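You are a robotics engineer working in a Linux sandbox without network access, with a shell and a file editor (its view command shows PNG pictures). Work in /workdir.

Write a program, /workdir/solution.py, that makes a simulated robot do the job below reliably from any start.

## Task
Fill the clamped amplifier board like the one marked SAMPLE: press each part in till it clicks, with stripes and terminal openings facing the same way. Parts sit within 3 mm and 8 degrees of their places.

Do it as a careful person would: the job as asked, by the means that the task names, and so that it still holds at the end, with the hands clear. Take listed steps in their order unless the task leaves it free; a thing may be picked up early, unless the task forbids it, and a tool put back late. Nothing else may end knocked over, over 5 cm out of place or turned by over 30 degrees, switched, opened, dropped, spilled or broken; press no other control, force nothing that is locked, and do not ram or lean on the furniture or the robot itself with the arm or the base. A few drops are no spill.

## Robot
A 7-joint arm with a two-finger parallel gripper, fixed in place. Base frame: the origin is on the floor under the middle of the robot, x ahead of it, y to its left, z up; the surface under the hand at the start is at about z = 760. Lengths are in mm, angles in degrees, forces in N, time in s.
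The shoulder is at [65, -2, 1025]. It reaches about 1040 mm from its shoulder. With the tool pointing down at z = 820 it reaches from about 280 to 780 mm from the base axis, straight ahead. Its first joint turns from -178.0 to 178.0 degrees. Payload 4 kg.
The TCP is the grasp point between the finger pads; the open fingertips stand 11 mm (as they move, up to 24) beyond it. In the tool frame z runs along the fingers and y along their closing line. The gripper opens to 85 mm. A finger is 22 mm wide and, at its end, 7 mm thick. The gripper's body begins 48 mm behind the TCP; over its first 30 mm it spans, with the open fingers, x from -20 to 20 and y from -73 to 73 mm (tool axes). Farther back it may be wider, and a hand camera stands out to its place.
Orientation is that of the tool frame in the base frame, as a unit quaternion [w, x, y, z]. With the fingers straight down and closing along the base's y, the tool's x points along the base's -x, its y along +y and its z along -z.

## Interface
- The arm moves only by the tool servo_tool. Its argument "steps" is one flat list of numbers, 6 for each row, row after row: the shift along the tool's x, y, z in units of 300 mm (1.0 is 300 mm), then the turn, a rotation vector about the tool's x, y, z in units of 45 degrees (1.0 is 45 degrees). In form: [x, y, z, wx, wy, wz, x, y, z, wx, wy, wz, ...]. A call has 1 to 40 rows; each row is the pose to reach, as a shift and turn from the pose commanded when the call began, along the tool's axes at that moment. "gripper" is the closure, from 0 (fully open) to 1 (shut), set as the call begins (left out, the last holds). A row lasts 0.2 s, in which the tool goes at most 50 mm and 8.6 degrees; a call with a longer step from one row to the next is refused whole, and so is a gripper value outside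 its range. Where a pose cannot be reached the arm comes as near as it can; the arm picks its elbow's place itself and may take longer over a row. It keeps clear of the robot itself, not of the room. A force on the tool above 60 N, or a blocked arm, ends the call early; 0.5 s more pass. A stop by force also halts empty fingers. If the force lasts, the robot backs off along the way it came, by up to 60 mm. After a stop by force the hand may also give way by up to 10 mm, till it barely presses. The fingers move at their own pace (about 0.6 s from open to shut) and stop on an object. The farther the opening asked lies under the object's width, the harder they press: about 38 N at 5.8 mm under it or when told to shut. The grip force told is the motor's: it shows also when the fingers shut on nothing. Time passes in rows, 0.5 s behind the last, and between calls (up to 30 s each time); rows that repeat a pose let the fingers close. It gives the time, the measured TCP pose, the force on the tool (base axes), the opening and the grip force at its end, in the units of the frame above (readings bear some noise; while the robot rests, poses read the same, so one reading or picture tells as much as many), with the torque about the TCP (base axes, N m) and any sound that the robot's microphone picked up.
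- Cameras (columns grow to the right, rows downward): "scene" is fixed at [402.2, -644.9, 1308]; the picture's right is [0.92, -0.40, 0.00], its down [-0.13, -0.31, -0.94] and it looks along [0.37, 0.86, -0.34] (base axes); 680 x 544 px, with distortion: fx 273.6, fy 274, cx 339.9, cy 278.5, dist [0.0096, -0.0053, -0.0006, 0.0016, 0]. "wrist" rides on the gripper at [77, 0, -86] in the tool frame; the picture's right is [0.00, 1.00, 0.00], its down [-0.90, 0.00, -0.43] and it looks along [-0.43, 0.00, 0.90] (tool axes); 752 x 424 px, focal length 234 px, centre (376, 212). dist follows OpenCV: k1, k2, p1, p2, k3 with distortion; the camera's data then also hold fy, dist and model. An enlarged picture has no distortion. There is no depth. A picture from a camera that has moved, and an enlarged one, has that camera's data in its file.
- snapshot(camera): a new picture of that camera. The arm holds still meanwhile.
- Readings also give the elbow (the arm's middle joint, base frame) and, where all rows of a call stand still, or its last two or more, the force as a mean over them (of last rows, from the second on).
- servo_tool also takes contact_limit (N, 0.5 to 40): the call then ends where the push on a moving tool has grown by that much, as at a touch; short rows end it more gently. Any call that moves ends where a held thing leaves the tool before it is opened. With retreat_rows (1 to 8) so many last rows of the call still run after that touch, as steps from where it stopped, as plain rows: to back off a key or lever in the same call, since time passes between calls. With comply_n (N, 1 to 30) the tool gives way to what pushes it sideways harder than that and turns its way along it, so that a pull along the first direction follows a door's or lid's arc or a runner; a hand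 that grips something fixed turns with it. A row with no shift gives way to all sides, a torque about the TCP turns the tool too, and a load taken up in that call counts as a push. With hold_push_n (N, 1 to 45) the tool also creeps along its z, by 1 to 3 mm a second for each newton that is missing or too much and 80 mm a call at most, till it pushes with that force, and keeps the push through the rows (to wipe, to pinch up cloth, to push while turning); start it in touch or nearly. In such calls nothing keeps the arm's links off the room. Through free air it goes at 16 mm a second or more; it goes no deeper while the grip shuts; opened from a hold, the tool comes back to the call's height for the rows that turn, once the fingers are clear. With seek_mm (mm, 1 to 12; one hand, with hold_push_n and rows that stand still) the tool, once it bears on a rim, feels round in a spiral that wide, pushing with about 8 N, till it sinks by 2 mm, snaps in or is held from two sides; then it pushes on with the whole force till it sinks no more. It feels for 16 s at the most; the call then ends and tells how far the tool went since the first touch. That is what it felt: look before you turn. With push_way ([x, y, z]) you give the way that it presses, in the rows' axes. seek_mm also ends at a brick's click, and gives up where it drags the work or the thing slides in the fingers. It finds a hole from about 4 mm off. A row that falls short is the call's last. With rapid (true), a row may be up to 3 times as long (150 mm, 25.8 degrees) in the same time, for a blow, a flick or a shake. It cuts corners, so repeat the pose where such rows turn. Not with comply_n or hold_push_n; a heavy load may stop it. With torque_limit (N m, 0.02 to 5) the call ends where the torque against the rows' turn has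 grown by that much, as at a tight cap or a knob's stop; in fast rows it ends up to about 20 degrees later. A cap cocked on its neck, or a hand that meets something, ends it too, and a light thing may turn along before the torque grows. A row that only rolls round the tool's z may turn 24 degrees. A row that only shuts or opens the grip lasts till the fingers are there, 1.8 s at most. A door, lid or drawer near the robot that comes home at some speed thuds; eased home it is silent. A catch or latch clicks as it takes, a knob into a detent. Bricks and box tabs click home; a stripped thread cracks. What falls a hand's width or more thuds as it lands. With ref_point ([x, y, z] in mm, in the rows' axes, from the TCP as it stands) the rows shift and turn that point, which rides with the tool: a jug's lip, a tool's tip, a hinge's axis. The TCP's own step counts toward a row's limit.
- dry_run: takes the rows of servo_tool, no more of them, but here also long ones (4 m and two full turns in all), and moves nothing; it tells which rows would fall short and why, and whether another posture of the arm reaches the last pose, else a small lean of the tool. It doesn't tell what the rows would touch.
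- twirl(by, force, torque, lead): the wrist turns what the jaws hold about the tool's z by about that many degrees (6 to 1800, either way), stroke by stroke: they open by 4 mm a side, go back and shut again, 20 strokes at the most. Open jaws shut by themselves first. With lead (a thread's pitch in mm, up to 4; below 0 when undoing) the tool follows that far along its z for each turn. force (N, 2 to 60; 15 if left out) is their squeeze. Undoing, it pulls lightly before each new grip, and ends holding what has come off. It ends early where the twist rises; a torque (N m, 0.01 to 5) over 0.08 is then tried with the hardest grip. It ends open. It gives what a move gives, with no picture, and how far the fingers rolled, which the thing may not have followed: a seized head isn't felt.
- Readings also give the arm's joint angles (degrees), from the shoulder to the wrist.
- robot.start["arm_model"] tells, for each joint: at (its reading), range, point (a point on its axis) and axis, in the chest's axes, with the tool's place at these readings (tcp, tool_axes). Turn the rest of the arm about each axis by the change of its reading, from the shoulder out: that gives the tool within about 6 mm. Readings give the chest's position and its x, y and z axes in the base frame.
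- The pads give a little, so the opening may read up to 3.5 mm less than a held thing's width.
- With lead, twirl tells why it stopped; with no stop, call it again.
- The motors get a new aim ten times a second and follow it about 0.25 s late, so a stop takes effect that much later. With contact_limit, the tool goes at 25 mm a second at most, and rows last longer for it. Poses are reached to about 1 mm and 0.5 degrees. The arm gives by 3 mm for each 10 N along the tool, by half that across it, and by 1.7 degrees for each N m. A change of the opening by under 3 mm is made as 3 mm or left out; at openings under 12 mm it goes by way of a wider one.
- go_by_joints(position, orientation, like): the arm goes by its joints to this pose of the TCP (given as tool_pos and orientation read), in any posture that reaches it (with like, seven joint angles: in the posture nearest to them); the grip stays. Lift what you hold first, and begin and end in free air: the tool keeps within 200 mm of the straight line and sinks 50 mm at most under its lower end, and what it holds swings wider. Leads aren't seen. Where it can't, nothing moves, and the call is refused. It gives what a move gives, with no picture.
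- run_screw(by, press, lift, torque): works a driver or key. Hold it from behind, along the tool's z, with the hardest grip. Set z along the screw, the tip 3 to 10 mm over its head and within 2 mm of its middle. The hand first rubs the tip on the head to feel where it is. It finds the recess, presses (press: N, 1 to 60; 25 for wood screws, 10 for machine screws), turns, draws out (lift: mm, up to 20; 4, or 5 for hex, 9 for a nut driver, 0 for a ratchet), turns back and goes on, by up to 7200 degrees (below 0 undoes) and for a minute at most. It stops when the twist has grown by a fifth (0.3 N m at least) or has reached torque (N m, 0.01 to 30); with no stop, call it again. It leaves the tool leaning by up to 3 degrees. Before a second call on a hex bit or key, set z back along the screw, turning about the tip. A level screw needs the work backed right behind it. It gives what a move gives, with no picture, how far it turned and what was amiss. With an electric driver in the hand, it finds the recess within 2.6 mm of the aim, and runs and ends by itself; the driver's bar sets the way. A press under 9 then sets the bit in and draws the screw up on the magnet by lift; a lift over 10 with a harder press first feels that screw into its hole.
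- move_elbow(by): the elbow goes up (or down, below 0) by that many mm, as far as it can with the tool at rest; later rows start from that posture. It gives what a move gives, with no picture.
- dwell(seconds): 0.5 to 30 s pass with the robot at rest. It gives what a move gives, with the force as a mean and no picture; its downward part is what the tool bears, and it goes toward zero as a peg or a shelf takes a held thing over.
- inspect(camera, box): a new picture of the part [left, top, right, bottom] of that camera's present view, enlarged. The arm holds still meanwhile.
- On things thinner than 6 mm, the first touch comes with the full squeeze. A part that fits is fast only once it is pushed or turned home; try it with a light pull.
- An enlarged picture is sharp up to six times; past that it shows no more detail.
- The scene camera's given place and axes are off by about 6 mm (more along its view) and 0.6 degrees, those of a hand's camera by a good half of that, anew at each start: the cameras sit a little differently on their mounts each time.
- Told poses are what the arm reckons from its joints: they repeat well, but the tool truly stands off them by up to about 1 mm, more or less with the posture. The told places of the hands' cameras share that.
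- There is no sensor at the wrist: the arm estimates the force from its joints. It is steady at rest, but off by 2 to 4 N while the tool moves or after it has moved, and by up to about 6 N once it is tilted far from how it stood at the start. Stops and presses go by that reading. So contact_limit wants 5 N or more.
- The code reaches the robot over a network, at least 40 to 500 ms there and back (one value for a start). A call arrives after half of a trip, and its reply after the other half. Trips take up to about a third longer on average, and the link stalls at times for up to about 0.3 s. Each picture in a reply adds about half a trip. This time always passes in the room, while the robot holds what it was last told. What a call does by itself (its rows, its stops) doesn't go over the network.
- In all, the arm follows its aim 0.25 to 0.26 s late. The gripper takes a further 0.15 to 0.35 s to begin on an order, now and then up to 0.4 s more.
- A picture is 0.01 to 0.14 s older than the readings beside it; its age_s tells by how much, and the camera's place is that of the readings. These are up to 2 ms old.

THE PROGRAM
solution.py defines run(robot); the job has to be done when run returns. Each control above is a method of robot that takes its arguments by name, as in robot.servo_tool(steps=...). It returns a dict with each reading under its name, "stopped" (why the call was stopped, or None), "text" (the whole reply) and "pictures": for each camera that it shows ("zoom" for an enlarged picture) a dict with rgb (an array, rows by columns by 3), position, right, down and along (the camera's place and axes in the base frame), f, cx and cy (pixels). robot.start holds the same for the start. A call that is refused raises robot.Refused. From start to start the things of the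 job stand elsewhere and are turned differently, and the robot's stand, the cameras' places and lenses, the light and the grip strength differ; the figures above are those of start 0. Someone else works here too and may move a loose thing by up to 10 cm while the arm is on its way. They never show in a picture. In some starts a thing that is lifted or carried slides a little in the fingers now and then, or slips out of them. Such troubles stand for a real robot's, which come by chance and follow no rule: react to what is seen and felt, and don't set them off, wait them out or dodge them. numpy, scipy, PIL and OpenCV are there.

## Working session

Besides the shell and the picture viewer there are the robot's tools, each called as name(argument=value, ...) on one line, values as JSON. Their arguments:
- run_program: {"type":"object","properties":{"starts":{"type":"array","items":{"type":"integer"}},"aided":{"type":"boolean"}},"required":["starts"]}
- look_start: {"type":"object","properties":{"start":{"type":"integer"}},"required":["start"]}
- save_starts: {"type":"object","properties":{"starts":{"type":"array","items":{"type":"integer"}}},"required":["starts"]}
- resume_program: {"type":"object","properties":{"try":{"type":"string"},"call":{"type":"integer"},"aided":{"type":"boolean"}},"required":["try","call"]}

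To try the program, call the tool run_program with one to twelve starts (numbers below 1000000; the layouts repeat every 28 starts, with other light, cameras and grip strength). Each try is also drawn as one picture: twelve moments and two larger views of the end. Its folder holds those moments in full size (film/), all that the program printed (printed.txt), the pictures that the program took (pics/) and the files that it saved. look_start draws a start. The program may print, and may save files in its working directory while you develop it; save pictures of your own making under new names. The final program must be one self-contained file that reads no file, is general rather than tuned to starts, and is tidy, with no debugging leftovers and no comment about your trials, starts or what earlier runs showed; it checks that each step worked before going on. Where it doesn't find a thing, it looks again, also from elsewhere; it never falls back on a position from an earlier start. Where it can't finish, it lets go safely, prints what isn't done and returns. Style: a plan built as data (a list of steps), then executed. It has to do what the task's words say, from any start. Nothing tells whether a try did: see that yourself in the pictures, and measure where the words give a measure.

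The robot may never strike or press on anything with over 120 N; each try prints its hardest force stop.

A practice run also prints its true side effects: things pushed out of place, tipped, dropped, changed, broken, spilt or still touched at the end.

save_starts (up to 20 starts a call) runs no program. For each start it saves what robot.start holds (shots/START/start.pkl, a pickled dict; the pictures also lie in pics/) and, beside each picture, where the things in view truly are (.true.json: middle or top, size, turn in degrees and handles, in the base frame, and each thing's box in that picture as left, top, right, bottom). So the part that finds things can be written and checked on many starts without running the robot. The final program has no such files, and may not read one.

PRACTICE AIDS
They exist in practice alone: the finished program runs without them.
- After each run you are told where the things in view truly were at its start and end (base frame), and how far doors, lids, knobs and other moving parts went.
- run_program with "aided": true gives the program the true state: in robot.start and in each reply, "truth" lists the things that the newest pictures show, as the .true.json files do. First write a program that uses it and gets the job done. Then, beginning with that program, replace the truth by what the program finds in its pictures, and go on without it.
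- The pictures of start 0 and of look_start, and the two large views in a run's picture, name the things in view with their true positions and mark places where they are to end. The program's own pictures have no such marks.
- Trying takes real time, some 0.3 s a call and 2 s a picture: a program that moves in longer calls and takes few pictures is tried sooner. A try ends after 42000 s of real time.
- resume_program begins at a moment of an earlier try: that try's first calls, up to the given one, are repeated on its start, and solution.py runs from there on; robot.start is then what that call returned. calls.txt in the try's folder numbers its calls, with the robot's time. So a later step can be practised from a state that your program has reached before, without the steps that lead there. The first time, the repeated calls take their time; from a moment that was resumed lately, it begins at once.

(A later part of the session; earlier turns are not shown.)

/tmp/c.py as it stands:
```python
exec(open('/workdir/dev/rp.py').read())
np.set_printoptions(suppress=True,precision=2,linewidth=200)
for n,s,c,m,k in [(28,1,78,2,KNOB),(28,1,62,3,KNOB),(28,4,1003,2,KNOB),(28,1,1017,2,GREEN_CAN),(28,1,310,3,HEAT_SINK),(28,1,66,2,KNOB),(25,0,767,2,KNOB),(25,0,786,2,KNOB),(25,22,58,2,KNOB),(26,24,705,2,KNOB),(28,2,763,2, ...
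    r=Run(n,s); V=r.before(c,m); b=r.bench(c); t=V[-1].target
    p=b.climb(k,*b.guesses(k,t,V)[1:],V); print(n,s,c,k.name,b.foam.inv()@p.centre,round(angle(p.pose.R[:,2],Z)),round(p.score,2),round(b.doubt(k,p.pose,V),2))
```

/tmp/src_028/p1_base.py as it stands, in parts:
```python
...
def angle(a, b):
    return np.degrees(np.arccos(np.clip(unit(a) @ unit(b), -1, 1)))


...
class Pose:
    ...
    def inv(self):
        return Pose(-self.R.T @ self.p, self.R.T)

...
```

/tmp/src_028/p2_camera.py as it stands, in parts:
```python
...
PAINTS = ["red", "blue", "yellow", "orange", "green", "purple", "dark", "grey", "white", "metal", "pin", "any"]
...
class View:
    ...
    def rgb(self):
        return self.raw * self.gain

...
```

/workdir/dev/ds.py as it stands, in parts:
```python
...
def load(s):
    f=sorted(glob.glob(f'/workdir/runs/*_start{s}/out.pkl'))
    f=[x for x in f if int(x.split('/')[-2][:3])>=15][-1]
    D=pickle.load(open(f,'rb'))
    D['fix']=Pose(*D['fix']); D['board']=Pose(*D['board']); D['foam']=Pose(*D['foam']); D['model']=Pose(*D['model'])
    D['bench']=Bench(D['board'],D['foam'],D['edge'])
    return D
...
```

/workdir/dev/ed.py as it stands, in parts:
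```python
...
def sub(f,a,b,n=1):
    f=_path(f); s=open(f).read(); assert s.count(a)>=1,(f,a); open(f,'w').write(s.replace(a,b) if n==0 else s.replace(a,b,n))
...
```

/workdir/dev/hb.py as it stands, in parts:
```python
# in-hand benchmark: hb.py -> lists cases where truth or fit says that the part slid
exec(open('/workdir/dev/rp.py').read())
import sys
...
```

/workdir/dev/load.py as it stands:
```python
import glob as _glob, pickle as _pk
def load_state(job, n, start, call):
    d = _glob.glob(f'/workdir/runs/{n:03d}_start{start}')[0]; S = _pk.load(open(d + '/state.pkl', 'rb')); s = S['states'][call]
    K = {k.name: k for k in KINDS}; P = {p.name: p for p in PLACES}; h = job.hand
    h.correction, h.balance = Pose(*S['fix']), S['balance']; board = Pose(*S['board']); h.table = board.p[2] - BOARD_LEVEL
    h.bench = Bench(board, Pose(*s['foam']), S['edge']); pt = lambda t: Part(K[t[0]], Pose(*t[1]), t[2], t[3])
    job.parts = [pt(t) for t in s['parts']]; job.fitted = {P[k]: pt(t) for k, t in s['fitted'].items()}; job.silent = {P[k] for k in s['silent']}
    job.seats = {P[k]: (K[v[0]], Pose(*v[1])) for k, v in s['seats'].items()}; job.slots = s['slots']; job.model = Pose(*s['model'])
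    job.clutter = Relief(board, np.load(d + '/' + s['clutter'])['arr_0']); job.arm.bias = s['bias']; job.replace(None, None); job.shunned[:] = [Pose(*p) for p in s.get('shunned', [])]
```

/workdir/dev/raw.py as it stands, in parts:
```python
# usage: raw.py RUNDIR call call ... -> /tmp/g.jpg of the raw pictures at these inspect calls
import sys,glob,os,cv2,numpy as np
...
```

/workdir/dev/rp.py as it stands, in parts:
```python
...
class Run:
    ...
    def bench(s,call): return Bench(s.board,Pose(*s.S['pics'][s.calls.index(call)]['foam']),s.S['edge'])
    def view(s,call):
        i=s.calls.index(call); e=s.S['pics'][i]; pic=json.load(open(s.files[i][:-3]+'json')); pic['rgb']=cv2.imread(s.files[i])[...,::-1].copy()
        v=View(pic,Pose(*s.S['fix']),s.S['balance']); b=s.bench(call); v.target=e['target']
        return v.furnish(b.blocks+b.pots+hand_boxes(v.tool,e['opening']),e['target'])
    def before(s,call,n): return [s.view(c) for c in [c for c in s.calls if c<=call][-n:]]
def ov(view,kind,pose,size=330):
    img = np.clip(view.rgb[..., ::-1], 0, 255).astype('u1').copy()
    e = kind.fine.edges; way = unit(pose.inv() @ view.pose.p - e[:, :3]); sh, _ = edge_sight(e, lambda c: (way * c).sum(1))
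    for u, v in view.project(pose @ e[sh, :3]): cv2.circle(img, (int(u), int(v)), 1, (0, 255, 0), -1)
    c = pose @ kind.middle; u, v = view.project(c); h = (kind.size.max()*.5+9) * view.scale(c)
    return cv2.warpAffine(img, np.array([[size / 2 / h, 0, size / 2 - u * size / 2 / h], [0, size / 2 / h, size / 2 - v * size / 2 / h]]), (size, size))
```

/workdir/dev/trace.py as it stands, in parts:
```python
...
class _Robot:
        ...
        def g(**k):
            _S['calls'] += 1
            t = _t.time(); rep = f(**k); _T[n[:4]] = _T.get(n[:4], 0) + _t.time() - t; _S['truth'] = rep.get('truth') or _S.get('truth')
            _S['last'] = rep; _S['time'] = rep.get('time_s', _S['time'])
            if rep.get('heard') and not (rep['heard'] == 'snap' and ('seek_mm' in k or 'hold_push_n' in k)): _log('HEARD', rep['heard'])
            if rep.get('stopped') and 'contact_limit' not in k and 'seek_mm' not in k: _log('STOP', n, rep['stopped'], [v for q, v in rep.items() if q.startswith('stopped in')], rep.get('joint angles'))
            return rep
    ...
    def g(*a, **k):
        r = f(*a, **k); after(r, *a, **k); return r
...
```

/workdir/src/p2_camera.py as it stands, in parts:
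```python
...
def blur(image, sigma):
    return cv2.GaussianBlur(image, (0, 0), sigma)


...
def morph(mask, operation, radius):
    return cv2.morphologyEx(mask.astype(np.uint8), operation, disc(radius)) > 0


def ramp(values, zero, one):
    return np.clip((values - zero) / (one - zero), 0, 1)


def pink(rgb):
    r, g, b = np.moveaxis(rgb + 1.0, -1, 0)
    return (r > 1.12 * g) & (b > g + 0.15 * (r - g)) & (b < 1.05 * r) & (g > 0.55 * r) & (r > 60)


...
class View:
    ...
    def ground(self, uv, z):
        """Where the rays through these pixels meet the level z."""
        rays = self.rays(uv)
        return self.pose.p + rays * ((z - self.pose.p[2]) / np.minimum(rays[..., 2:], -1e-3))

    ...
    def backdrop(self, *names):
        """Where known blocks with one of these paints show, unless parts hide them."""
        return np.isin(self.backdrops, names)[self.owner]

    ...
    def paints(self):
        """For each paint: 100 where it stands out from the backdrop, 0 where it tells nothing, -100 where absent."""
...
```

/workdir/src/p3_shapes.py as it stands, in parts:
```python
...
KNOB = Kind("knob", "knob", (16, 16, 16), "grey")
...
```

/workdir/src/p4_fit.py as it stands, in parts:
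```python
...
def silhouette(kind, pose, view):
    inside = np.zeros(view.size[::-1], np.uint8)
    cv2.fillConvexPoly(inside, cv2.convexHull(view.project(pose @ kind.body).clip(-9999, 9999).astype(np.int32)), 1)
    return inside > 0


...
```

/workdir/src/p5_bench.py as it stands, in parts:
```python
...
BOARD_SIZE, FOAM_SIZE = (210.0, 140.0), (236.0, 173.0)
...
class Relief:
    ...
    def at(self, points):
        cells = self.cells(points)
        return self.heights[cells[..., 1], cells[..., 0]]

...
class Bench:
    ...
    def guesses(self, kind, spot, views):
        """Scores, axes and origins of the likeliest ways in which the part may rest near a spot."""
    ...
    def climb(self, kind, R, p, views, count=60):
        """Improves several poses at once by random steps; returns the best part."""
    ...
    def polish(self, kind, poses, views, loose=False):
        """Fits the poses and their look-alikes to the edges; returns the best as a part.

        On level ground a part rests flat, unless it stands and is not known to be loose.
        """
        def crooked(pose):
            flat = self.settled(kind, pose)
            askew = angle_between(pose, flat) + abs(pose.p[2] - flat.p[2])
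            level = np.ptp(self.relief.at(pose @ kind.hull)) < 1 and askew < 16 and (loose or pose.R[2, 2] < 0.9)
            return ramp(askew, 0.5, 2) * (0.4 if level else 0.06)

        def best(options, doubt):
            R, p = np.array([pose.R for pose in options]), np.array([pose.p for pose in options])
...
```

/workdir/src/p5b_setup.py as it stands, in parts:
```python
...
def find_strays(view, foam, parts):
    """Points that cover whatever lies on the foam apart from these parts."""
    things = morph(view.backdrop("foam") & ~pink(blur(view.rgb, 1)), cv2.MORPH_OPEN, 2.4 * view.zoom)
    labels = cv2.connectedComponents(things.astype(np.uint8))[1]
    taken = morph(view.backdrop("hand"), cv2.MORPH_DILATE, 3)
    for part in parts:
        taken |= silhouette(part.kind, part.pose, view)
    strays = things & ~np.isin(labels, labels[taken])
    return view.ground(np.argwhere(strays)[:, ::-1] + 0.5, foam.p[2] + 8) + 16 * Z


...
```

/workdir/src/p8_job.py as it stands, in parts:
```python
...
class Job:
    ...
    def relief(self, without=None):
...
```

```bash
cd /workdir && sed -n 140,296p src/p3_shapes.py; cat > /tmp/c2.py <<'E'
exec(open('/workdir/dev/rp.py').read())
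np.set_printoptions(suppress=True,precision=2,linewidth=200)
ims=[]
for n,s,c,m,k in [(28,1,78,2,KNOB),(28,1,66,2,KNOB),(25,0,767,2,KNOB),(25,0,786,2,KNOB),(25,22,58,2,KNOB),(26,24,705,2,KNOB),(28,2,763,2,KNOB),(26,19,64,2,KNOB)]:
    r=Run(n,s); V=r.before(c,m); b=r.bench(c); t=V[-1].target
    p=b.climb(k,*b.guesses(k,t,V)[1:],V)
    dk=[(v.paints[...,PAINTS.index('dark')][silhouette(k,p.pose,v)]>0).mean() for v in V]
    val=[np.percentile(v.rgb.max(-1)[silhouette(k,p.pose,v)],[10,25,50]) for v in V]
    print(n,s,c,k.name,b.foam.inv()@p.centre,round(angle(p.pose.R[:,2],Z)),round(p.score,2),np.round(dk,2),val)
    ims.append(np.vstack([ov(v,k,p.pose,200) for v in V]))
cv2.imwrite('/tmp/g.jpg',np.hstack(ims))
E
timeout 500 python /tmp/c2.py
```

```text
class Kind:
    """A kind of part. Its frame: origin under the body's middle, z up, x along its row of pins."""

    def __init__(self, name, style, size, paint, spacing=0.0, pin_width=PIN_WIDTH):
        self.name, self.style, self.paint, self.spacing, self.pin_width = name, style, paint, spacing, pin_width
        self.size = np.array(size, float)
        self.width, self.depth, self.height = size
        self.low, self.high = self.size * [-0.5, -0.5, 0], self.size * [0.5, 0.5, 1]
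        self.round = style in ("can", "choke", "knob")
        self.keyed = style in ("can", "terminal")
        self.pin = PIN if spacing else 0.0
        self.middle = Z * self.height / 2
        self.rough, self.fine = self.build(max(2.5, self.width / 7)), self.build(1.0)
        base = circle(self.width / 2, 16) if self.round else rectangle(self.width, self.depth)
        self.body = np.vstack([base, base + self.height * Z])
        self.tips = np.array([[x, 0, -self.pin] for x in (-spacing / 2, spacing / 2)])
        self.hull = np.vstack([self.body, self.tips])
        self.cloud = np.vstack([self.hull, self.tips * [1, 1, 0.5]] + [base + t * self.height * Z for t in (0.25, 0.5, 0.75)])
        self.points = np.vstack([self.fine.skin[:, :3]] + [self.tips * [1, 1, t] for t in (0.2, 0.4, 0.75, 1)])
        rolls = np.arange(0, 360, 10 if self.round and spacing else 180)
        turns = np.concatenate([about(Z, rolls), about(X, 180) @ about(Z, rolls)])
        if abs(self.depth - self.height) < 4 and not self.round:
            turns = np.concatenate([turns, about(X, 90) @ turns])
        slips = np.arange(-6, 6.1, 1) if style == "fins" else [0]
        self.twins = [Pose(self.middle + slip * X, turn) @ Pose(-self.middle) for turn in turns for slip in slips]

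    def build(self, pitch):
        shape = Shape(pitch)
        getattr(self, "build_" + self.style)(shape)
        for x in (-self.spacing / 2, self.spacing / 2) if self.spacing else ():
            shape.pin(x, self.pin_width, (self.width + self.depth) / 4)
        return shape.finish()

    def chamfered(self, chamfer):
        radius, top = self.width / 2, self.height
        return [(0, 0), (radius - chamfer, 0), (radius, chamfer), (radius, top - chamfer), (radius - chamfer, top),
                (0, top)]

    def build_block(self, shape):
        shape.block_edges(self.low, self.high)
        shape.block_faces(self.low, self.high, self.paint)

    def build_terminal(self, shape):
        """A block with two brass screws on top and two openings toward -y."""
        def paint(point, normal):
            near = abs(abs(point[0]) - 5) < 2.4
            if near and normal[2] > 0.5 and abs(point[1]) < 2.4:
                return "yellow"
            return "dark" if near and normal[1] < -0.5 and 2 < point[2] < 8 else "grey"
        shape.block_edges(self.low, self.high)
        shape.block_faces(self.low, self.high, paint)
        for x in (-5, 5):
            shape.mark(circle(2.4, 8, self.height) + x * X, Z)
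            shape.mark(rectangle(5, 6)[:, [0, 2, 1]] + [x, -self.depth / 2, 5], -Y)

    def build_can(self, shape):
        """A sleeved cylinder with a bare top and a white stripe toward +x."""
        radius, stripe = self.width / 2, 28.0
        lid = 0.82 * radius - 1

        def paint(point, normal):
            if normal[2] > 0.9 and np.hypot(*point[:2]) < lid:
                return "metal"
            return "white" if normal[2] > -0.9 and abs(heading(point)) < stripe else self.paint
        shape.lathe(self.chamfered(0.2 + radius / 14), paint)
        shape.ring(lid, self.height, (0, 1), (0, 1))
        for out in about(Z, np.array([-stripe, stripe])) @ X:
            shape.line(out * radius + Z, out * radius + Z * (self.height - 1), out, out, weight=1.5)
            shape.line(out * lid + Z * self.height, out * (radius - 0.4) + Z * self.height, Z, Z, weight=4.0)

    def build_choke(self, shape):
        """Copper windings between two dark flanges."""
        radius, top, flange = self.width / 2, self.height, 3.0
        shape.lathe([(0, 0), (radius, 0), (radius, flange), (radius, top - flange), (radius, top), (0, top)],
                    lambda point, normal: "orange" if flange < point[2] < top - flange else "dark")

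    def build_knob(self, shape):
        """A ribbed cylinder with a bore underneath."""
        def paint(point, normal):
            if normal[2] < -0.9 and np.hypot(*point[:2]) < 3:
                return "dark"
            return "grey" if abs(normal[2]) > 0.9 else "shiny"
        shape.lathe(self.chamfered(1.0), paint)
        shape.ring(3.4, 0, (0, -1), (0, -1), weight=2.0)

    def build_fins(self, shape):
        """A base plate with eight fins across it."""
        plate, fin = 4.0, 1.6
        pitch = (self.width - fin) / 7

        def paint(point, normal):
            aside = abs(wrap(point[0] - pitch / 2, pitch))
            if point[2] < plate or abs(normal[0]) > 0.5 or (shape.pitch < 2 and aside < 0.7):
                return "metal"
            return "dark" if shape.pitch < 2 and aside > 1.7 else "any"
        shape.block_faces(self.low, self.high, paint)
        shape.block_edges(self.low, [*self.high[:2], plate], bevel=0)
        shape.edges = [edge for edge in shape.edges if edge[2] < plate - 0.2]
        for x, side in product(np.linspace(-1, 1, 8) * (self.width - fin) / 2, (-1, 1)):
            at = np.array([x + side * fin / 2, self.depth / 2, self.height])
            outer = abs(at[0]) > self.width / 2 - 0.1
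            weight = 1.0 if outer else 0.3
            shape.line(at * [1, -1, 1], at, Z, side * X if outer else Z, weight=weight)
            for way in (-1, 1):
                top = at * [1, way, 1]
                shape.line([*top[:2], plate], top, way * Y, side * X if outer else way * Y, weight=weight)

    def squared(self, R, normal):
        """The nearest axes with which the part lies flat against a plane with that normal."""
        own = normal @ R
        if self.round and abs(own[2]) < 0.7:
            flat = unit(own * [1, 1, 0])
        else:
            flat = np.sign(own) * (np.abs(own) == np.abs(own).max())
        return rot(shortest_turn(R @ flat, normal)) @ R

    def rests(self):
        """The ways it can lie or stand, before turning about the vertical."""
        rolls = {"can": range(0, 360, 45), "choke": (0, 45, 90, 135), "knob": (0,), "terminal": (0, 90, 180)}
        lying = [about(X, 90) @ about(Z, roll) for roll in rolls.get(self.style, (0, 90))]
        return np.array(lying + [np.eye(3), about(X, 180)])


RED_FUSE = Kind("red fuse", "block", (19, 5, 12), "red", 9.2, 5.2)
BLUE_FUSE = Kind("blue fuse", "block", (19, 5, 12), "blue", 9.2, 5.2)
FILM = Kind("film capacitor", "block", (18, 10, 15), "yellow", 11)
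RELAY = Kind("relay", "block", (20, 16, 16), "orange", 12)
TERMINAL = Kind("terminal block", "terminal", (20, 12, 15), "grey", 10)
GREEN_CAN = Kind("green capacitor", "can", (13, 13, 20), "green", 5.2)
PURPLE_CAN = Kind("purple capacitor", "can", (13, 13, 20), "purple", 5.2)
BIG_CAN = Kind("large capacitor", "can", (25, 25, 35.2), "dark", 10)
CHOKE = Kind("choke", "choke", (18, 18, 18.2), "orange", 8)
HEAT_SINK = Kind("heat sink", "fins", (40, 22, 29), "metal", 24)
KNOB = Kind("knob", "knob", (16, 16, 16), "grey")
KINDS = [RED_FUSE, BLUE_FUSE, FILM, RELAY, GREEN_CAN, PURPLE_CAN, CHOKE, BIG_CAN, HEAT_SINK, TERMINAL, KNOB]


class Place:
    """A place on the board's drawing, and the kinds of parts that fit its holes."""

    def __init__(self, name, x, y, *kinds):
        self.name, self.at, self.kinds = name, Pose([x, y, KNOB_SEAT if KNOB in kinds else 0]), kinds


KNOB_SEAT = 10.5
FUSES, SLIM_CANS = (RED_FUSE, BLUE_FUSE), (GREEN_CAN, PURPLE_CAN)
PLACES = [Place("C1", -82, 45, BIG_CAN), Place("C2", -42, 45, BIG_CAN), Place("HS1", 7, 45, HEAT_SINK),
          Place("L1", 54, 45, CHOKE), Place("L2", 86, 45, CHOKE),
          Place("F1", -88, 3, *FUSES), Place("F2", -60, 3, *FUSES),
          Place("C3", -33, 3, *SLIM_CANS), Place("C5", -9, 3, *SLIM_CANS), Place("C6", 15, 3, *SLIM_CANS),
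          Place("C4", 39, 3, *SLIM_CANS), Place("C7", 64, 3, FILM), Place("C8", 90, 3, FILM),
          Place("J1", -86, -40, TERMINAL), Place("K1", -50, -40, RELAY), Place("K2", -14, -40, RELAY),
          Place("J2", 22, -40, TERMINAL), Place("VOL", 56, -40, KNOB), Place("BASS", 88, -40, KNOB)]
HOLES = np.array([place.at.p + tip * [1, 1, 0] for place in PLACES if KNOB not in place.kinds
                  for tip in place.kinds[0].tips])
28 1 78 knob [-53.53 135.27  -2.03] 18 0.67 [0.44 0.41] [array([ 42.12,  58.24, 135.82]), array([ 39.72,  55.57, 127.01])]
28 1 66 knob [-77.04 -68.66   5.79] 1 0.87 [0. 0.] [array([120.89, 133.71, 151.16]), array([111.34, 124.19, 181.62])]
25 0 767 knob [ -46.17 -106.12   -6.06] 90 0.74 [0.2  0.29] [array([ 91.73, 126.92, 153.31]), array([ 73.63,  94.03, 133.04])]
25 0 786 knob [-12.26   2.42   7.84] 90 0.58 [0.   0.04] [array([100.99, 119.52, 134.35]), array([102.56, 115.63, 151.05])]
25 22 58 knob [131.66  59.45  -6.11] 90 0.62 [0.27 0.22] [array([ 58.93,  99.92, 149.45]), array([ 66.34, 120.25, 164.78])]
26 24 705 knob [-49.71  99.02  -7.1 ] 0 0.99 [0.3  0.32] [array([ 63.93,  84.11, 176.08]), array([ 78.  ,  88.59, 163.7 ])]
28 2 763 knob [-128.01  -69.67   -7.45] 1 0.89 [0.23 0.23] [array([ 71.75, 106.18, 149.23]), array([ 71.75, 105.47, 179.81])]
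26 19 64 knob [-115.     17.62    5.08] 1 0.87 [0.26 0.23] [array([ 79.55,  95.9 , 178.42]), array([ 83.77, 104.17, 150.95])]
```

View /tmp/g.jpg

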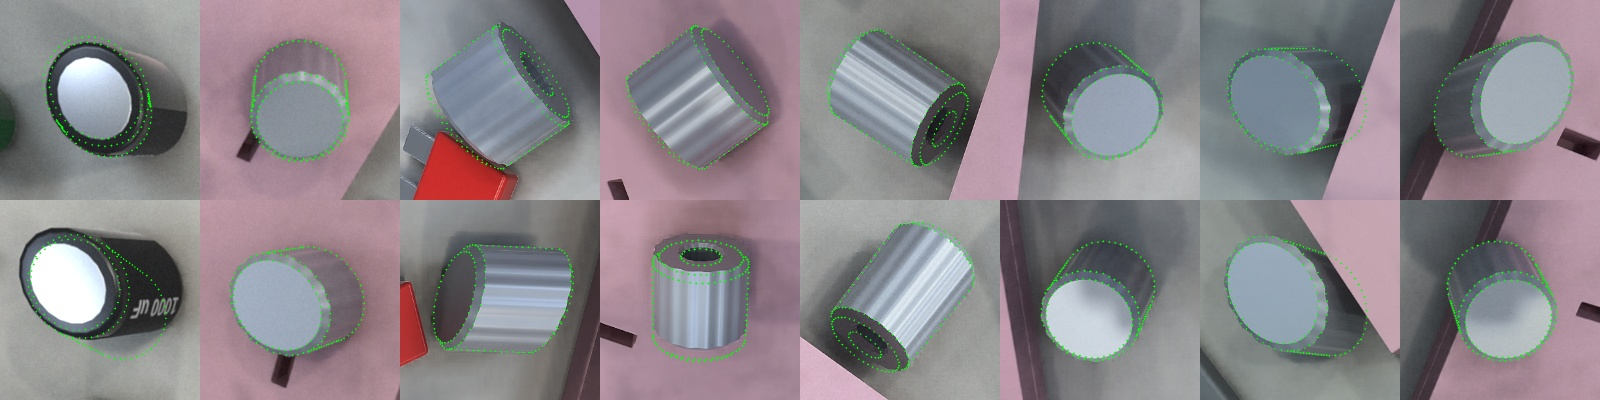

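```bash
cd /workdir && cat dev/ed.py && python - <<'E'
exec(open('/workdir/dev/ed.py').read())
sub('p5_','''        On level ground a part rests flat, unless it stands and is not known to be loose.
''','''        On level ground a part rests flat, unless it leans on something or its pins may be wedged.
''')
sub('p5_','''            level = np.ptp(self.relief.at(pose @ kind.hull)) < 1 and askew < 16 and (loose or pose.R[2, 2] < 0.9)
            return ramp(askew, 0.5, 2) * (0.4 if level else 0.06)''','''            free = askew < 16 and (loose or pose.R[2, 2] < 0.9) if kind.pin else askew < 30
            return ramp(askew, 0.5, 2) * (0.4 if free and np.ptp(self.relief.at(pose @ kind.hull)) < 1 else 0.06)''')
sub('p5b','''    things = morph(view.backdrop("foam") & ~pink(blur(view.rgb, 1)), cv2.MORPH_OPEN, 2.4 * view.zoom)
    labels = cv2.connectedComponents(things.astype(np.uint8))[1]
''','''    on_top = np.abs(foam.inv() @ view.ground(np.indices(view.size).T + 0.5, foam.p[2]))[..., :2] < np.divide(FOAM_SIZE, 2) - 3
    things = morph(on_top.all(-1) & view.backdrop("foam") & ~pink(blur(view.rgb, 1)), cv2.MORPH_OPEN, 2.4 * view.zoom)
    _, labels, stats, _ = cv2.connectedComponentsWithStats(things.astype(np.uint8))
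''')
sub('p5b','''    strays = things & ~np.isin(labels, labels[taken])''','''    strays = things & ~np.isin(labels, labels[taken]) & (stats[labels, 4] > 50 * view.zoom ** 2)''')
E
timeout 550 python /tmp/c.py; ls /tmp/*.py; cat dev/off.py
```

```text
import glob as _g
def _path(f): return '/workdir/'+f if '/' in f else _g.glob(f'/workdir/src/{f}_*.py')[0]
def sub(f,a,b,n=1):
    f=_path(f); s=open(f).read(); assert s.count(a)>=1,(f,a); open(f,'w').write(s.replace(a,b) if n==0 else s.replace(a,b,n))
def cut(f,a,b,new):
    f=_path(f); s=open(f).read(); i=s.index(a); j=s.index(b,i) if b else len(s); open(f,'w').write(s[:i]+new+s[j:])
28 1 78 knob [-53.53 135.27  -2.03] 18 0.67 0.0
28 1 62 knob [237.01 197.51  -3.94] 72 0.17 0.29
28 4 1003 knob [236.97 191.8   -6.09] 90 0.45 0.3
28 1 1017 green capacitor [-85.42 134.79  -3.98] 0 0.13 0.5
28 1 310 heat sink [330.06 147.51  -2.97] 90 0.49 0.0
28 1 66 knob [-77.04 -68.66   5.79] 1 0.87 0.0
25 0 767 knob [ -46.17 -106.12   -6.06] 90 0.74 0.0
25 0 786 knob [-12.26   2.42   7.84] 90 0.58 0.0
25 22 58 knob [131.66  59.45  -6.11] 90 0.62 0.0
26 24 705 knob [-49.71  99.02  -7.1 ] 0 0.99 0.0
28 2 763 knob [-128.01  -69.67   -7.45] 1 0.89 0.0
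26 19 64 knob [-115.     17.62    5.08] 1 0.87 0.0
/tmp/a.py
/tmp/b.py
/tmp/c.py
/tmp/c2.py
/tmp/e.py
# offline job from a dumped state
import pickle, glob, os, sys, time
for f in sorted(glob.glob('/workdir/src/p*.py')): exec(compile(open(f).read(), f, 'exec'))
exec(open('/workdir/dev/load.py').read())
np.set_printoptions(suppress=True, linewidth=200, precision=1)
class FakeRobot:
    class Refused(Exception): pass
    def __init__(s, start): s.start = pickle.load(open(f'/workdir/shots/{start % 28}/start.pkl', 'rb'))
def offjob(n, start, call=None):
    job = Job(FakeRobot(start))
    if call is None: call = min(pickle.load(open(glob.glob(f'/workdir/runs/{n:03d}_start{start}')[0] + '/state.pkl', 'rb'))['states'])
    load_state(job, n, start, call); return job
def desc(job, p): return f"{p.kind.name} {(job.bench.foam.inv() @ p.centre).round()} tilt {angle(p.pose.R[:, 2], Z):.0f}"
def dry(job, verbose=True):
    fails = []
    for rnd in range(3):
        fails = []
        for place in job.order():
            kind, seat = job.seats[place]; line = ''
            cands = [p for p in job.parts if p.kind is kind]
            if not cands: fails.append(f'{kind.name} missing'); continue
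            line = desc(job, min(cands, key=job.awkwardness)) + ':'; t0 = time.time()
            try:
                for _ in range(7):
                    part = min((p for p in job.parts if p.kind is kind), key=job.awkwardness); job.setbacks.append(part.centre)
                    pl = job.planner(part, seat); plan = pl.plan(part)
                    if not plan:
                        if rnd == 0: raise Trouble('no room')
                        tool, shift, moved = pl.dragging(part); line += f' drag({angle(tool.R[:, 2], -Z):.0f},{job.bench.foam.R.T @ shift})'; job.replace(part, moved); continue
                    move, grip, target = plan; job.setbacks.pop(); line += '!' * pl.bold
                    line += f' {move.name}{"*" * job.bench.may_hold(part)}({angle(grip.tool.R[:, 2], -Z):.0f},{grip.merit:.2f})'
                    moved = Part(kind, target, origin=move.name)
                    if move.name == 'insert': job.fitted[place] = moved; job.replace(part, None); job.planner(moved).pressing(moved); break
                    job.replace(part, moved)
                else: raise Trouble('loop')
            except Trouble as e: line += f' FAIL {e}'; fails.append(line)
            if verbose: print(rnd, place.name, line, f'{time.time() - t0:.0f}s', flush=True)
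        if not fails: break
    return failsTraceback (most recent call last):
  File "<stdin>", line 2, in <module>
  File "<string>", line 4, in sub
  File "<string>", line 2, in _path
IndexError: list index out of range
```

```bash
cd /workdir && python - <<'E'
exec(open('/workdir/dev/ed.py').read())
sub('p5','''        On level ground a part rests flat, unless it stands and is not known to be loose.
''','''        On level ground a part rests flat, unless it leans on something or its pins may be wedged.
''')
sub('p5','''            level = np.ptp(self.relief.at(pose @ kind.hull)) < 1 and askew < 16 and (loose or pose.R[2, 2] < 0.9)
            return ramp(askew, 0.5, 2) * (0.4 if level else 0.06)''','''            free = askew < 16 and (loose or pose.R[2, 2] < 0.9) if kind.pin else askew < 30
            return ramp(askew, 0.5, 2) * (0.4 if free and np.ptp(self.relief.at(pose @ kind.hull)) < 1 else 0.06)''')
sub('p5b','''    things = morph(view.backdrop("foam") & ~pink(blur(view.rgb, 1)), cv2.MORPH_OPEN, 2.4 * view.zoom)
    labels = cv2.connectedComponents(things.astype(np.uint8))[1]
''','''    ground = foam.inv() @ view.ground(np.indices(view.size).T + 0.5, foam.p[2])
    on_top = (np.abs(ground[..., :2]) < np.divide(FOAM_SIZE, 2) - 3).all(-1) & view.backdrop("foam")
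    things = morph(on_top & ~pink(blur(view.rgb, 1)), cv2.MORPH_OPEN, 2.4 * view.zoom)
    _, labels, stats, _ = cv2.connectedComponentsWithStats(things.astype(np.uint8))
''')
sub('p5b','''    strays = things & ~np.isin(labels, labels[taken])''','''    strays = things & ~np.isin(labels, labels[taken]) & (stats[labels, 4] > 50 * view.zoom ** 2)''')
E
timeout 550 python /tmp/c.py; cat /tmp/e.py; cat dev/trace.py
```

```text
28 1 78 knob [-53.74 135.33  -5.99] 0 0.55 0.0
28 1 62 knob [235.42 197.17  -6.17] 90 0.19 0.29
28 4 1003 knob [236.97 191.8   -6.09] 90 0.45 0.3
28 1 1017 green capacitor [-85.42 134.79  -3.98] 0 0.13 0.5
28 1 310 heat sink [330.06 147.51  -2.97] 90 0.49 0.0
28 1 66 knob [-75.95 -68.14   7.95] 0 0.76 0.0
25 0 767 knob [ -46.17 -106.12   -6.06] 90 0.74 0.0
25 0 786 knob [-12.26   2.42   7.84] 90 0.58 0.0
25 22 58 knob [131.66  59.45  -6.11] 90 0.62 0.0
26 24 705 knob [-50.03  98.94  -6.14] 0 0.97 0.0
28 2 763 knob [-127.68  -70.01   -6.04] 0 0.81 0.0
26 19 64 knob [-115.     17.62    5.08] 1 0.87 0.0
exec(open('/workdir/dev/ed.py').read())
sub('src/p6_eyes.py','''    def look_over(''','''    def look_at_foam(self):
        """Measures anew where the foam lies, from farther off if it has been moved; returns a picture of it."""
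        foam, board, edge = self.bench.foam, self.bench.board, self.bench.edge
        view = self.look(foam.p, foam @ [0, 0, 215], 110)
        if (pink(view.rgb) & view.backdrop("table")).sum() > 1500 * view.zoom ** 2:
            for pose in slabs(self.look(foam.p, foam @ [0, -60, 360], 300), pink, foam.p[2], FOAM_SIZE):
                self.bench = Bench(board, facing_along(pose, foam.R[:, 0]), edge)
                view = self.look(pose.p, pose @ [0, 0, 215], 110)
        self.bench = Bench(board, self.fit_foam([view], (12, 5, 2.5, 1.5, 1)), edge)
        return view

    def look_over(''')
sub('src/p8_job.py','''        view = self.hand.look(before.foam.p, before.foam @ [0, 0, 215], 110)
        self.hand.bench = Bench(before.board, self.hand.fit_foam([view], (12, 5, 2.5, 1.5, 1)), before.edge)
''','''        view = self.hand.look_at_foam()
''')


# ---- development tracing
import resource as _res, fcntl as _fc, ctypes as _ct, time as _t, pickle as _pk, traceback as _tb
np.set_printoptions(suppress=True, linewidth=200, precision=1)
_S = dict(calls=0, pics=[], t0=_t.time(), job=None, shots=[], time=0)
_LOG = open('log.txt', 'w')
def _log(*a): print(f"[{_S['calls']} {_S['time']:.0f}s]", *a, file=_LOG, flush=True)
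_T = {}
class _Stop(BaseException): pass
class _Robot:
    def __init__(s, r): s._r = r; s.start = r.start; s.Refused = r.Refused
    def __getattr__(s, n):
        f = getattr(s._r, n)
        def g(**k):
            _S['calls'] += 1
            t = _t.time(); rep = f(**k); _T[n[:4]] = _T.get(n[:4], 0) + _t.time() - t; _S['truth'] = rep.get('truth') or _S.get('truth')
            _S['last'] = rep; _S['time'] = rep.get('time_s', _S['time'])
            if rep.get('heard') and not (rep['heard'] == 'snap' and ('seek_mm' in k or 'hold_push_n' in k)): _log('HEARD', rep['heard'])
            if rep.get('stopped') and 'contact_limit' not in k and 'seek_mm' not in k: _log('STOP', n, rep['stopped'], [v for q, v in rep.items() if q.startswith('stopped in')], rep.get('joint angles'))
            return rep
        return g
def _crop(view, kind, pose, text, size=200):
    img = np.clip(view.rgb[..., ::-1], 0, 255).astype('u1').copy()
    e = kind.fine.edges; way = unit(pose.inv() @ view.pose.p - e[:, :3]); sh, _ = edge_sight(e, lambda c: (way * c).sum(1))
    P = pose @ e[sh, :3]; P = P[~view.hidden(P)]
    for u, v in view.project(P): cv2.circle(img, (int(u), int(v)), 1, (0, 255, 0), -1)
    c = pose @ kind.middle; u, v = view.project(c); h = frame_size(kind) * .85 * view.scale(c)
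    im = cv2.warpAffine(img, np.array([[size / 2 / h, 0, size / 2 - u * size / 2 / h], [0, size / 2 / h, size / 2 - v * size / 2 / h]]), (size, size))
    cv2.putText(im, f"{_S['calls']} {text}", (2, 12), 0, .42, (0, 255, 255), 1); _S['shots'].append(im)
def _wrap(owner, name, after):
    f = getattr(owner, name) if owner else globals()[name]
    def g(*a, **k):
        r = f(*a, **k); after(r, *a, **k); return r
    g.__name__ = name
    setattr(owner, name, g) if owner else globals().__setitem__(name, g)
def _pic(v, h, target, half):
    _S['view'] = v; _S['views'] = (_S.get('views', []) + [v])[-3:]
    _S['pics'].append(dict(call=_S['calls'], target=target, opening=h.arm.opening, foam=h.bench and (h.bench.foam.p, h.bench.foam.R)))
_wrap(Hand, 'picture', _pic)
def _pose(p):
    b = _S['job'].bench; q = b.foam.inv() @ p.centre
    return f"{p.kind.name} at {q} tilt {angle(p.pose.R[:, 2], Z):.0f} score {p.score:.2f}"
def _err(kind, pose, R=np.eye(3)):
    c = pose @ ((kind.height - kind.pin) / 2 * Z); T = [t for t in _S.get('truth') or [] if 'centre' in t and np.linalg.norm(np.array(t['centre']) - c) < 15]
    if not T: return ''
    t = min(T, key=lambda t: np.linalg.norm(np.array(t['centre']) - c))
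    return f" ERR {R.T @ (c - t['centre'])} yaw {wrap(heading(pose.R[:, 0]) - t['yaw'], 360 if kind.keyed else 180):.0f} tilt {t.get('tilt', 0)}"
def _study(r, job, part):
    _log('study', _pose(r) if r else f'NOT FOUND {_pose(part)}', f'moved {np.linalg.norm(r.centre - part.centre):.1f} {angle_between(r.pose, part.pose):.0f}' + _err(r.kind, r.pose) if r else '')
    p = r or part
    for v in _S['views'][-2:]: _crop(v, p.kind, p.pose, f'study {p.score if r else -1:.2f}')
_wrap(Job, 'study', _study)
_wrap(Job, '__init__', lambda r, job, robot: _S.update(job=job))
_wrap(Job, 'find_parts', lambda r, job: _log('found', len(job.parts), 'missing', [k.name for k in job.missing()], 'low', [_pose(p) for p in job.parts if p.score < .55]))
_wrap(Job, 'see_foam', lambda r, job: _log('foam', job.bench.board.inv() @ job.bench.foam.p, round(heading((job.bench.board.inv() @ job.bench.foam).R[:, 0]), 1), 'slots', len(job.slots)))
def _rp(r, views, frame, place):
    _S['rp'] = _S.get('rp', '') + f" {place.name}:{r[0][2].name[0]}{'-' * int(r[0][3].R[0, 0] < 0)}{10 * r[0][1]:.0f}" + (f"/{100 * (1 - r[1][0] / r[0][0]):.0f}" if len(r) > 1 else '')
_wrap(None, 'read_place', _rp)
for _n in ('read_sample', 'check_board'): _wrap(Job, _n, lambda r, job: _log('sample', _S.pop('rp', ''), 'fitted', len(job.fitted), 'clicks', job.arm.clicks))
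def _plan(r, t, *a):
    _S['centre'] = t.part.centre; g = t.grip; _log(f'PLAN {t.move.name} {t.kind.name}{"!" * t.planner.bold} lean {angle(g.tool.R[:, 2], -Z):.0f} w {g.width:.1f} open {g.opening:.1f} merit {g.merit:.2f}')
_wrap(Transfer, '__init__', _plan)
_judge = judge
def judge(kind, poses, views):
    r = _judge(kind, poses, views); _S['judged'] = (poses, r); return r
def _reach(r, t):
    poses, (ev, m) = _S['judged']; _crop(_S['view'], t.kind, poses[0], f'hover {m[0]:.2f}')
    _log(f'  hover match {m[0]:.2f} shift', t.part.centre - _S['centre'], 'J', t.arm.joints.round())
_wrap(Transfer, 'reach', _reach)
_wrap(Transfer, 'take', lambda r, t: _log('  took', t.arm.opening, 'F', _S['last']['force']))
def _inhand(r, kind, hold, view):
    _S.setdefault('hands', []).append((_S['calls'], kind.name, (hold.p, hold.R), _S.get('truth')))
    _log(f'  in hand match shift', r @ kind.middle - hold @ kind.middle, 'turn', rotvec(r.R @ hold.R.T)[1].round(), _err(kind, view.tool @ r, view.tool.R)); _crop(view, kind, view.tool @ r, 'hand')
_wrap(None, 'fit_in_hand', _inhand)
_wrap(None, 'foam_came_along', lambda r, *a: _log('  foam came along', r, 'tilt %.0f' % angle(_S['job'].arm.aim.R[:, 2], -Z), _S['job'].arm.opening))
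_wrap(Arm, 'lower', lambda r, a, *b, **k: _log(f'  lower left {r:.1f}', 'touch' if _S['last']['stopped'] else '', 'Fz', _S['last']['force'][2], _S['last'].get('heard') or ''))
_wrap(Arm, 'seek', lambda r, a, f, **k: _log('  seek', _S['last'].get('the tool went since the first touch'), _S['last'].get('heard'), (_S['last']['stopped'] or '')[15:70], 'Fz', _S['last']['force'][2]))
_wrap(Transfer, 'insert', lambda r, t: _log('  INSERTED', t.kind.name, t.arm.clicks, 'off', t.hand.bench.board.R.T @ (t.arm.pose.p - t.tool.p)))
_wrap(Planner, 'dragging', lambda r, pl, part: _log('  DRAG', pl.bench.foam.R.T @ r[1], 'lean %.0f' % angle(r[0].R[:, 2], -Z)))
_wrap(Arm, 'push', lambda r, a: _log('  push', _S['last'].get('heard'), _S['last']['force'], a.clicks))
_settle = Arm.settle
def _st(a): _S.setdefault('settle', []).append(np.r_[a.samples, a.pose.p - a.aim.p]); _settle(a)
Arm.settle = _st
def _cap():
    if len(_S['troubles']) >= CAP: raise _Stop
_pp = lambda p: (p.p, p.R)
def _dump(job):
    pt = lambda p: (p.kind.name, _pp(p.pose), p.score, p.origin); h = job.hand
    if _S.get('cl') is not job.clutter: _S['cl'] = job.clutter; _S['cln'] = f"clutter{_S['calls']}.npz"; np.savez_compressed(_S['cln'], job.clutter.heights)
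    _S.setdefault('states', {})[_S['calls']] = dict(parts=[pt(p) for p in job.parts], fitted={k.name: pt(p) for k, p in job.fitted.items()}, silent=[p.name for p in job.silent],
        seats={k.name: (v[0].name, _pp(v[1])) for k, v in job.seats.items()}, slots=job.slots, model=_pp(job.model), foam=_pp(job.bench.foam), clutter=_S['cln'], bias=job.arm.bias, shunned=[_pp(p) for p in job.shunned])
_fill, _planner = Job.fill, Job.planner
def _f(job, place): _dump(job); _log('==', place.name); _fill(job, place)
def _p(job, part, seat=None): _dump(job); return _planner(job, part, seat)
Job.fill, Job.planner = _f, _p
CAP = 14
_Trouble_init = Trouble.__init__
def _ti(s, *a): _Trouble_init(s, *a); _S['troubles'] = _S.get('troubles', []) + [f"{_S['calls']}:{a[0]}"]; _log('TROUBLE', *a, 'J', _S['job'].arm.joints.round()); _cap()
Trouble.__init__ = _ti
_run = run
def run(robot):
    try: _run(_Robot(robot))
    except _Stop: pass
    except Exception: print(_tb.format_exc()[-900:])
    job = _S['job']; L = _S['shots']
    for k in range(0, len(L), 35):
        G = L[k:k + 35]; G += [0 * G[0]] * (-len(G) % 7)
        cv2.imwrite(f'shots{k // 35}.jpg', np.vstack([np.hstack(G[i:i + 7]) for i in range(0, len(G), 7)]))
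    pk = lambda p: (p.p, p.R)
    if job.bench: _pk.dump(dict(pics=_S['pics'], states=_S.get('states'), hands=_S.get('hands'), settle=_S.get('settle'), fix=pk(job.hand.correction), balance=job.hand.balance, board=pk(job.bench.board), edge=job.bench.edge), open('state.pkl', 'wb'))
    print('END fitted', len(job.fitted), 'real s', round(_t.time() - _S['t0']), {k: round(v) for k, v in _T.items()}, 'troubles', len(_S.get('troubles', [])), 'MB', _res.getrusage(0).ru_maxrss // 1024, 'cpu', round(_t.process_time()))
_LOCK = open('/tmp/heavy.lock', 'w')
_wrap(Hand, 'survey', lambda r, *a: _fc.flock(_LOCK, _fc.LOCK_EX))
_search = Job.search
def _se(job, wide):
    try: _search(job, wide)
    finally: _ct.CDLL('libc.so.6').malloc_trim(0); _fc.flock(_LOCK, _fc.LOCK_UN)
Job.search = _se
```

```bash
cd /workdir && python - <<'E'
import json,glob
for s in range(28):
    seen={}
    for f in glob.glob(f'shots/{s}/pics/*.true.json'):
        T=json.load(open(f)); T=T if isinstance(T,list) else T.get('things',T)
        for t in T:
            if 'knob' in str(t.get('name','')): seen[t['name']+str(t.get('centre'))]=t
    for t in seen.values(): print(s,{k:v for k,v in t.items() if k!='box'})
E
grep -h "study knob" runs/02[678]*/log.txt | cut -c1-150 | head -50
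```

```text
[84 199s] study knob at [-75.4 -68.    5.1] tilt 0 score 0.82 moved 1.0 175
[92 221s] study knob at [  0.2 -24.7   5.8] tilt 0 score 0.90 moved 0.5 140
[169 389s] study knob at [-82.9 -67.2   5.6] tilt 0 score 0.83 moved 7.6 78
[193 459s] study knob at [ -8.3 -25.7   5.5] tilt 0 score 0.85 moved 8.6 164
[68 145s] study knob at [-18.6  -7.7   6. ] tilt 1 score 0.91 moved 0.6 176
[87 190s] study knob at [-18.6  -7.7   6. ] tilt 0 score 0.94 moved 0.0 178
[350 869s] study knob at [195.1  17.3  -7.6] tilt 0 score 0.96 moved 0.5 49
[404 983s] study knob at [237.2 -41.4  -7.5] tilt 1 score 0.96 moved 0.3 180
[453 1085s] study knob at [-129.8  185.1   -4.4] tilt 76 score 0.64 moved 4.9 159
[1316 3243s] study knob at [-70.9 -40.6   8. ] tilt 90 score 0.78 moved 1.1 112
[1322 3256s] study knob at [-71.9 -41.9   8. ] tilt 90 score 0.76 moved 1.7 151
[1336 3292s] study knob at [-11.7  -3.7   7.9] tilt 0 score 0.81 moved 0.4 4
[64 142s] study knob at [-115.    17.6    5.1] tilt 1 score 0.87 moved 0.4 5
[90 195s] study knob at [-115.8   16.7    5.4] tilt 1 score 0.91 moved 1.2 42
[195 479s] study knob at [  65.5 -136.3   -7.8] tilt 0 score 0.97 moved 0.4 134
[97 195s] study knob at [ 151.  -112.    -7.4] tilt 1 score 0.98 moved 0.6 59
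[356 823s] study knob at [-172.2 -110.4   -7.6] tilt 0 score 0.98 moved 0.9 86
[75 148s] study knob at [-187.5  200.4   -3.3] tilt 63 score 0.43 moved 1.3 178
[85 170s] study knob at [10.6  8.7  6.1] tilt 1 score 0.93 moved 0.7 165
[95 188s] study knob at [8.8 9.9 5.5] tilt 1 score 0.84 moved 2.3 31
[705 1664s] study knob at [-49.7  99.   -7.1] tilt 0 score 0.99 moved 0.4 9
[62 132s] study knob at [-95.   41.3   5.7] tilt 0 score 0.90 moved 0.9 158
[134 264s] study knob at [-95.2  39.3   6. ] tilt 1 score 0.93 moved 2.0 83
[158 336s] study knob at [ -81.7 -119.5   -7.5] tilt 0 score 0.97 moved 0.3 47
[116 225s] study knob at [-13.7 -26.1   5.5] tilt 0 score 0.87 moved 1.1 124
[352 829s] study knob at [173.2 -25.1  -7.8] tilt 1 score 0.98 moved 0.3 143
[60 134s] study knob at [-13.2  15.7   5.3] tilt 0 score 0.85 moved 0.6 175
[70 154s] study knob at [-13.4  14.8   5.1] tilt 1 score 0.81 moved 0.9 1
[709 1853s] study knob at [ 39.2 101.   -7.8] tilt 1 score 0.98 moved 1.0 3
[62 149s] study knob at [235.2 200.7  -4.7] tilt 100 score 0.50 moved 9.4 176
[66 158s] study knob at [-77.1 -68.6   5.8] tilt 0 score 0.89 moved 0.2 53
[78 185s] study knob at [-50.6 134.6  -4.3] tilt 12 score 0.76 moved 1.3 23
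[154 349s] study knob at [-84.5 -67.9   5.7] tilt 1 score 0.86 moved 7.4 54
[685 1815s] study knob at [-54.6 134.8  -2.4] tilt 8 score 0.62 moved 1.9 180
[750 1978s] study knob at [232.2 197.4  -4.6] tilt 101 score 0.49 moved 8.2 175
[1532 4248s] study knob at [229.8 203.8  -4.7] tilt 101 score 0.55 moved 0.3 120
[80 204s] study knob at [23.8 14.4  6. ] tilt 0 score 0.96 moved 1.3 140
[128 308s] study knob at [ 72.3 -40.1   5.8] tilt 0 score 0.94 moved 3.1 106
[763 2179s] study knob at [-128.   -69.7   -7.5] tilt 1 score 0.91 moved 0.7 15
[72 154s] study knob at [-94.3  37.9   5.9] tilt 0 score 0.93 moved 3.0 163
[118 261s] study knob at [ -83.3 -120.5   -7.7] tilt 1 score 0.97 moved 1.7 54
[770 1818s] study knob at [-138.5  -77.3   -7.2] tilt 0 score 0.98 moved 0.4 118
[1003 2338s] study knob at [236.9 187.3  -6. ] tilt 90 score 0.79 moved 4.2 168
[1018 2369s] study knob at [238.6 190.5  -6. ] tilt 90 score 0.77 moved 6.3 164
[1536 3522s] study knob at [236.9 201.3  -6.1] tilt 90 score 0.78 moved 7.9 163
[1551 3554s] study knob at [236.7 198.4  -6.1] tilt 90 score 0.78 moved 0.8 176
[1574 3601s] study knob at [236.  199.2  -6. ] tilt 90 score 0.66 moved 0.1 178
[70 146s] study knob at [ 54.  -28.4   5.9] tilt 0 score 0.90 moved 2.0 110
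[470 1084s] study knob at [168.7 -28.4  -8.1] tilt 1 score 0.94 moved 1.2 58
[60 131s] study knob at [-13.2  16.1   6. ] tilt 0 score 0.88 moved 0.7 147
```

```bash
cd /workdir && ls runs/028_start7 | head; f=$(ls shots/0/pics/*.true.json | head -1); head -c 700 $f; echo; python - <<'E'
import pickle,collections
S=pickle.load(open('/workdir/runs/028_start7/state.pkl','rb'))
seen={}
for h in S['hands']:
    for t in h[3] or []:
        seen.setdefault((t.get('name'),str(t.get('size'))),t)
for k,t in seen.items(): print({a:b for a,b in t.items() if a!='box'})
E
```

```text
calls.txt
clutter1094.npz
clutter119.npz
clutter64.npz
clutter731.npz
clutter746.npz
clutter807.npz
film
film.png
log.txt
{"time_s": 0.0, "things": [{"name": "red plug fuse", "centre": [477.0, 108.0, 763.0], "size": [19.0, 5.0, 18.0], "yaw": 71.0, "tilt": 90, "foot_top_z": [760.0, 765.0], "box": [262, 364, 269, 369]}, {"name": "blue plug fuse", "centre": [560.0, 38.0, 763.0], "size": [19.0, 5.0, 18.0], "yaw": -37.0, "tilt": 90, "foot_top_z": [760.0, 765.0], "box": [293, 371, 301, 376]}, {"name": "yellow film capacitor", "centre": [570.0, 2.0, 765.0], "size": [18.0, 10.0, 21.0], "yaw": -20.0, "tilt": 90, "foot_top_z": [760.0, 770.0], "box": [301, 376, 307, 383]}, {"name": "yellow film capacitor", "centre": [624.0, 283.0, 765.0], "size": [18.0, 10.0, 21.0], "yaw": 42.0, "tilt": 90, "foot_top_z": [760.0, 770.0]}, 
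{'name': 'blue plug fuse', 'centre': [533.0, 199.0, 763.0], 'size': [19.0, 5.0, 18.0], 'yaw': -160.0, 'tilt': 90, 'foot_top_z': [760.0, 765.0]}
{'name': 'yellow film capacitor', 'centre': [589.0, 434.0, 765.0], 'size': [18.0, 10.0, 21.0], 'yaw': 48.0, 'tilt': 92, 'foot_top_z': [760.0, 771.0]}
{'name': 'grey terminal block', 'centre': [491.0, 336.0, 769.0], 'size': [20.0, 12.0, 21.0], 'yaw': -46.0, 'tilt': 90, 'foot_top_z': [760.0, 778.0]}
{'name': 'orange relay', 'centre': [631.0, 85.0, 768.0], 'size': [20.0, 16.0, 22.0], 'yaw': -106.0, 'tilt': 90, 'foot_top_z': [760.0, 776.0]}
{'name': 'copper choke', 'centre': [597.0, 132.0, 769.0], 'size': [18.0, 18.0, 24.0], 'yaw': -23.0, 'tilt': 90, 'foot_top_z': [760.0, 778.0]}
{'name': 'slim green capacitor', 'centre': [545.0, 387.0, 768.0], 'size': [13.0, 13.0, 26.0], 'yaw': -45.0, 'tilt': 95, 'foot_top_z': [760.0, 775.0]}
{'name': 'slim purple capacitor', 'centre': [747.0, 65.0, 766.0], 'size': [13.0, 13.0, 26.0], 'yaw': -157.0, 'tilt': 90, 'foot_top_z': [760.0, 773.0]}
{'name': 'heat sink', 'centre': [811.0, 176.0, 771.0], 'size': [40.0, 22.0, 35.0], 'yaw': -23.0, 'tilt': 90, 'foot_top_z': [760.0, 782.0]}
{'name': 'large black capacitor', 'centre': [692.0, 382.0, 772.0], 'size': [25.0, 25.0, 41.0], 'yaw': 31.0, 'tilt': 90, 'foot_top_z': [755.0, 790.0]}
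{'name': 'red plug fuse', 'centre': [366.0, 369.0, 763.0], 'size': [19.0, 5.0, 18.0], 'yaw': -155.0, 'tilt': 90, 'foot_top_z': [760.0, 765.0]}
```

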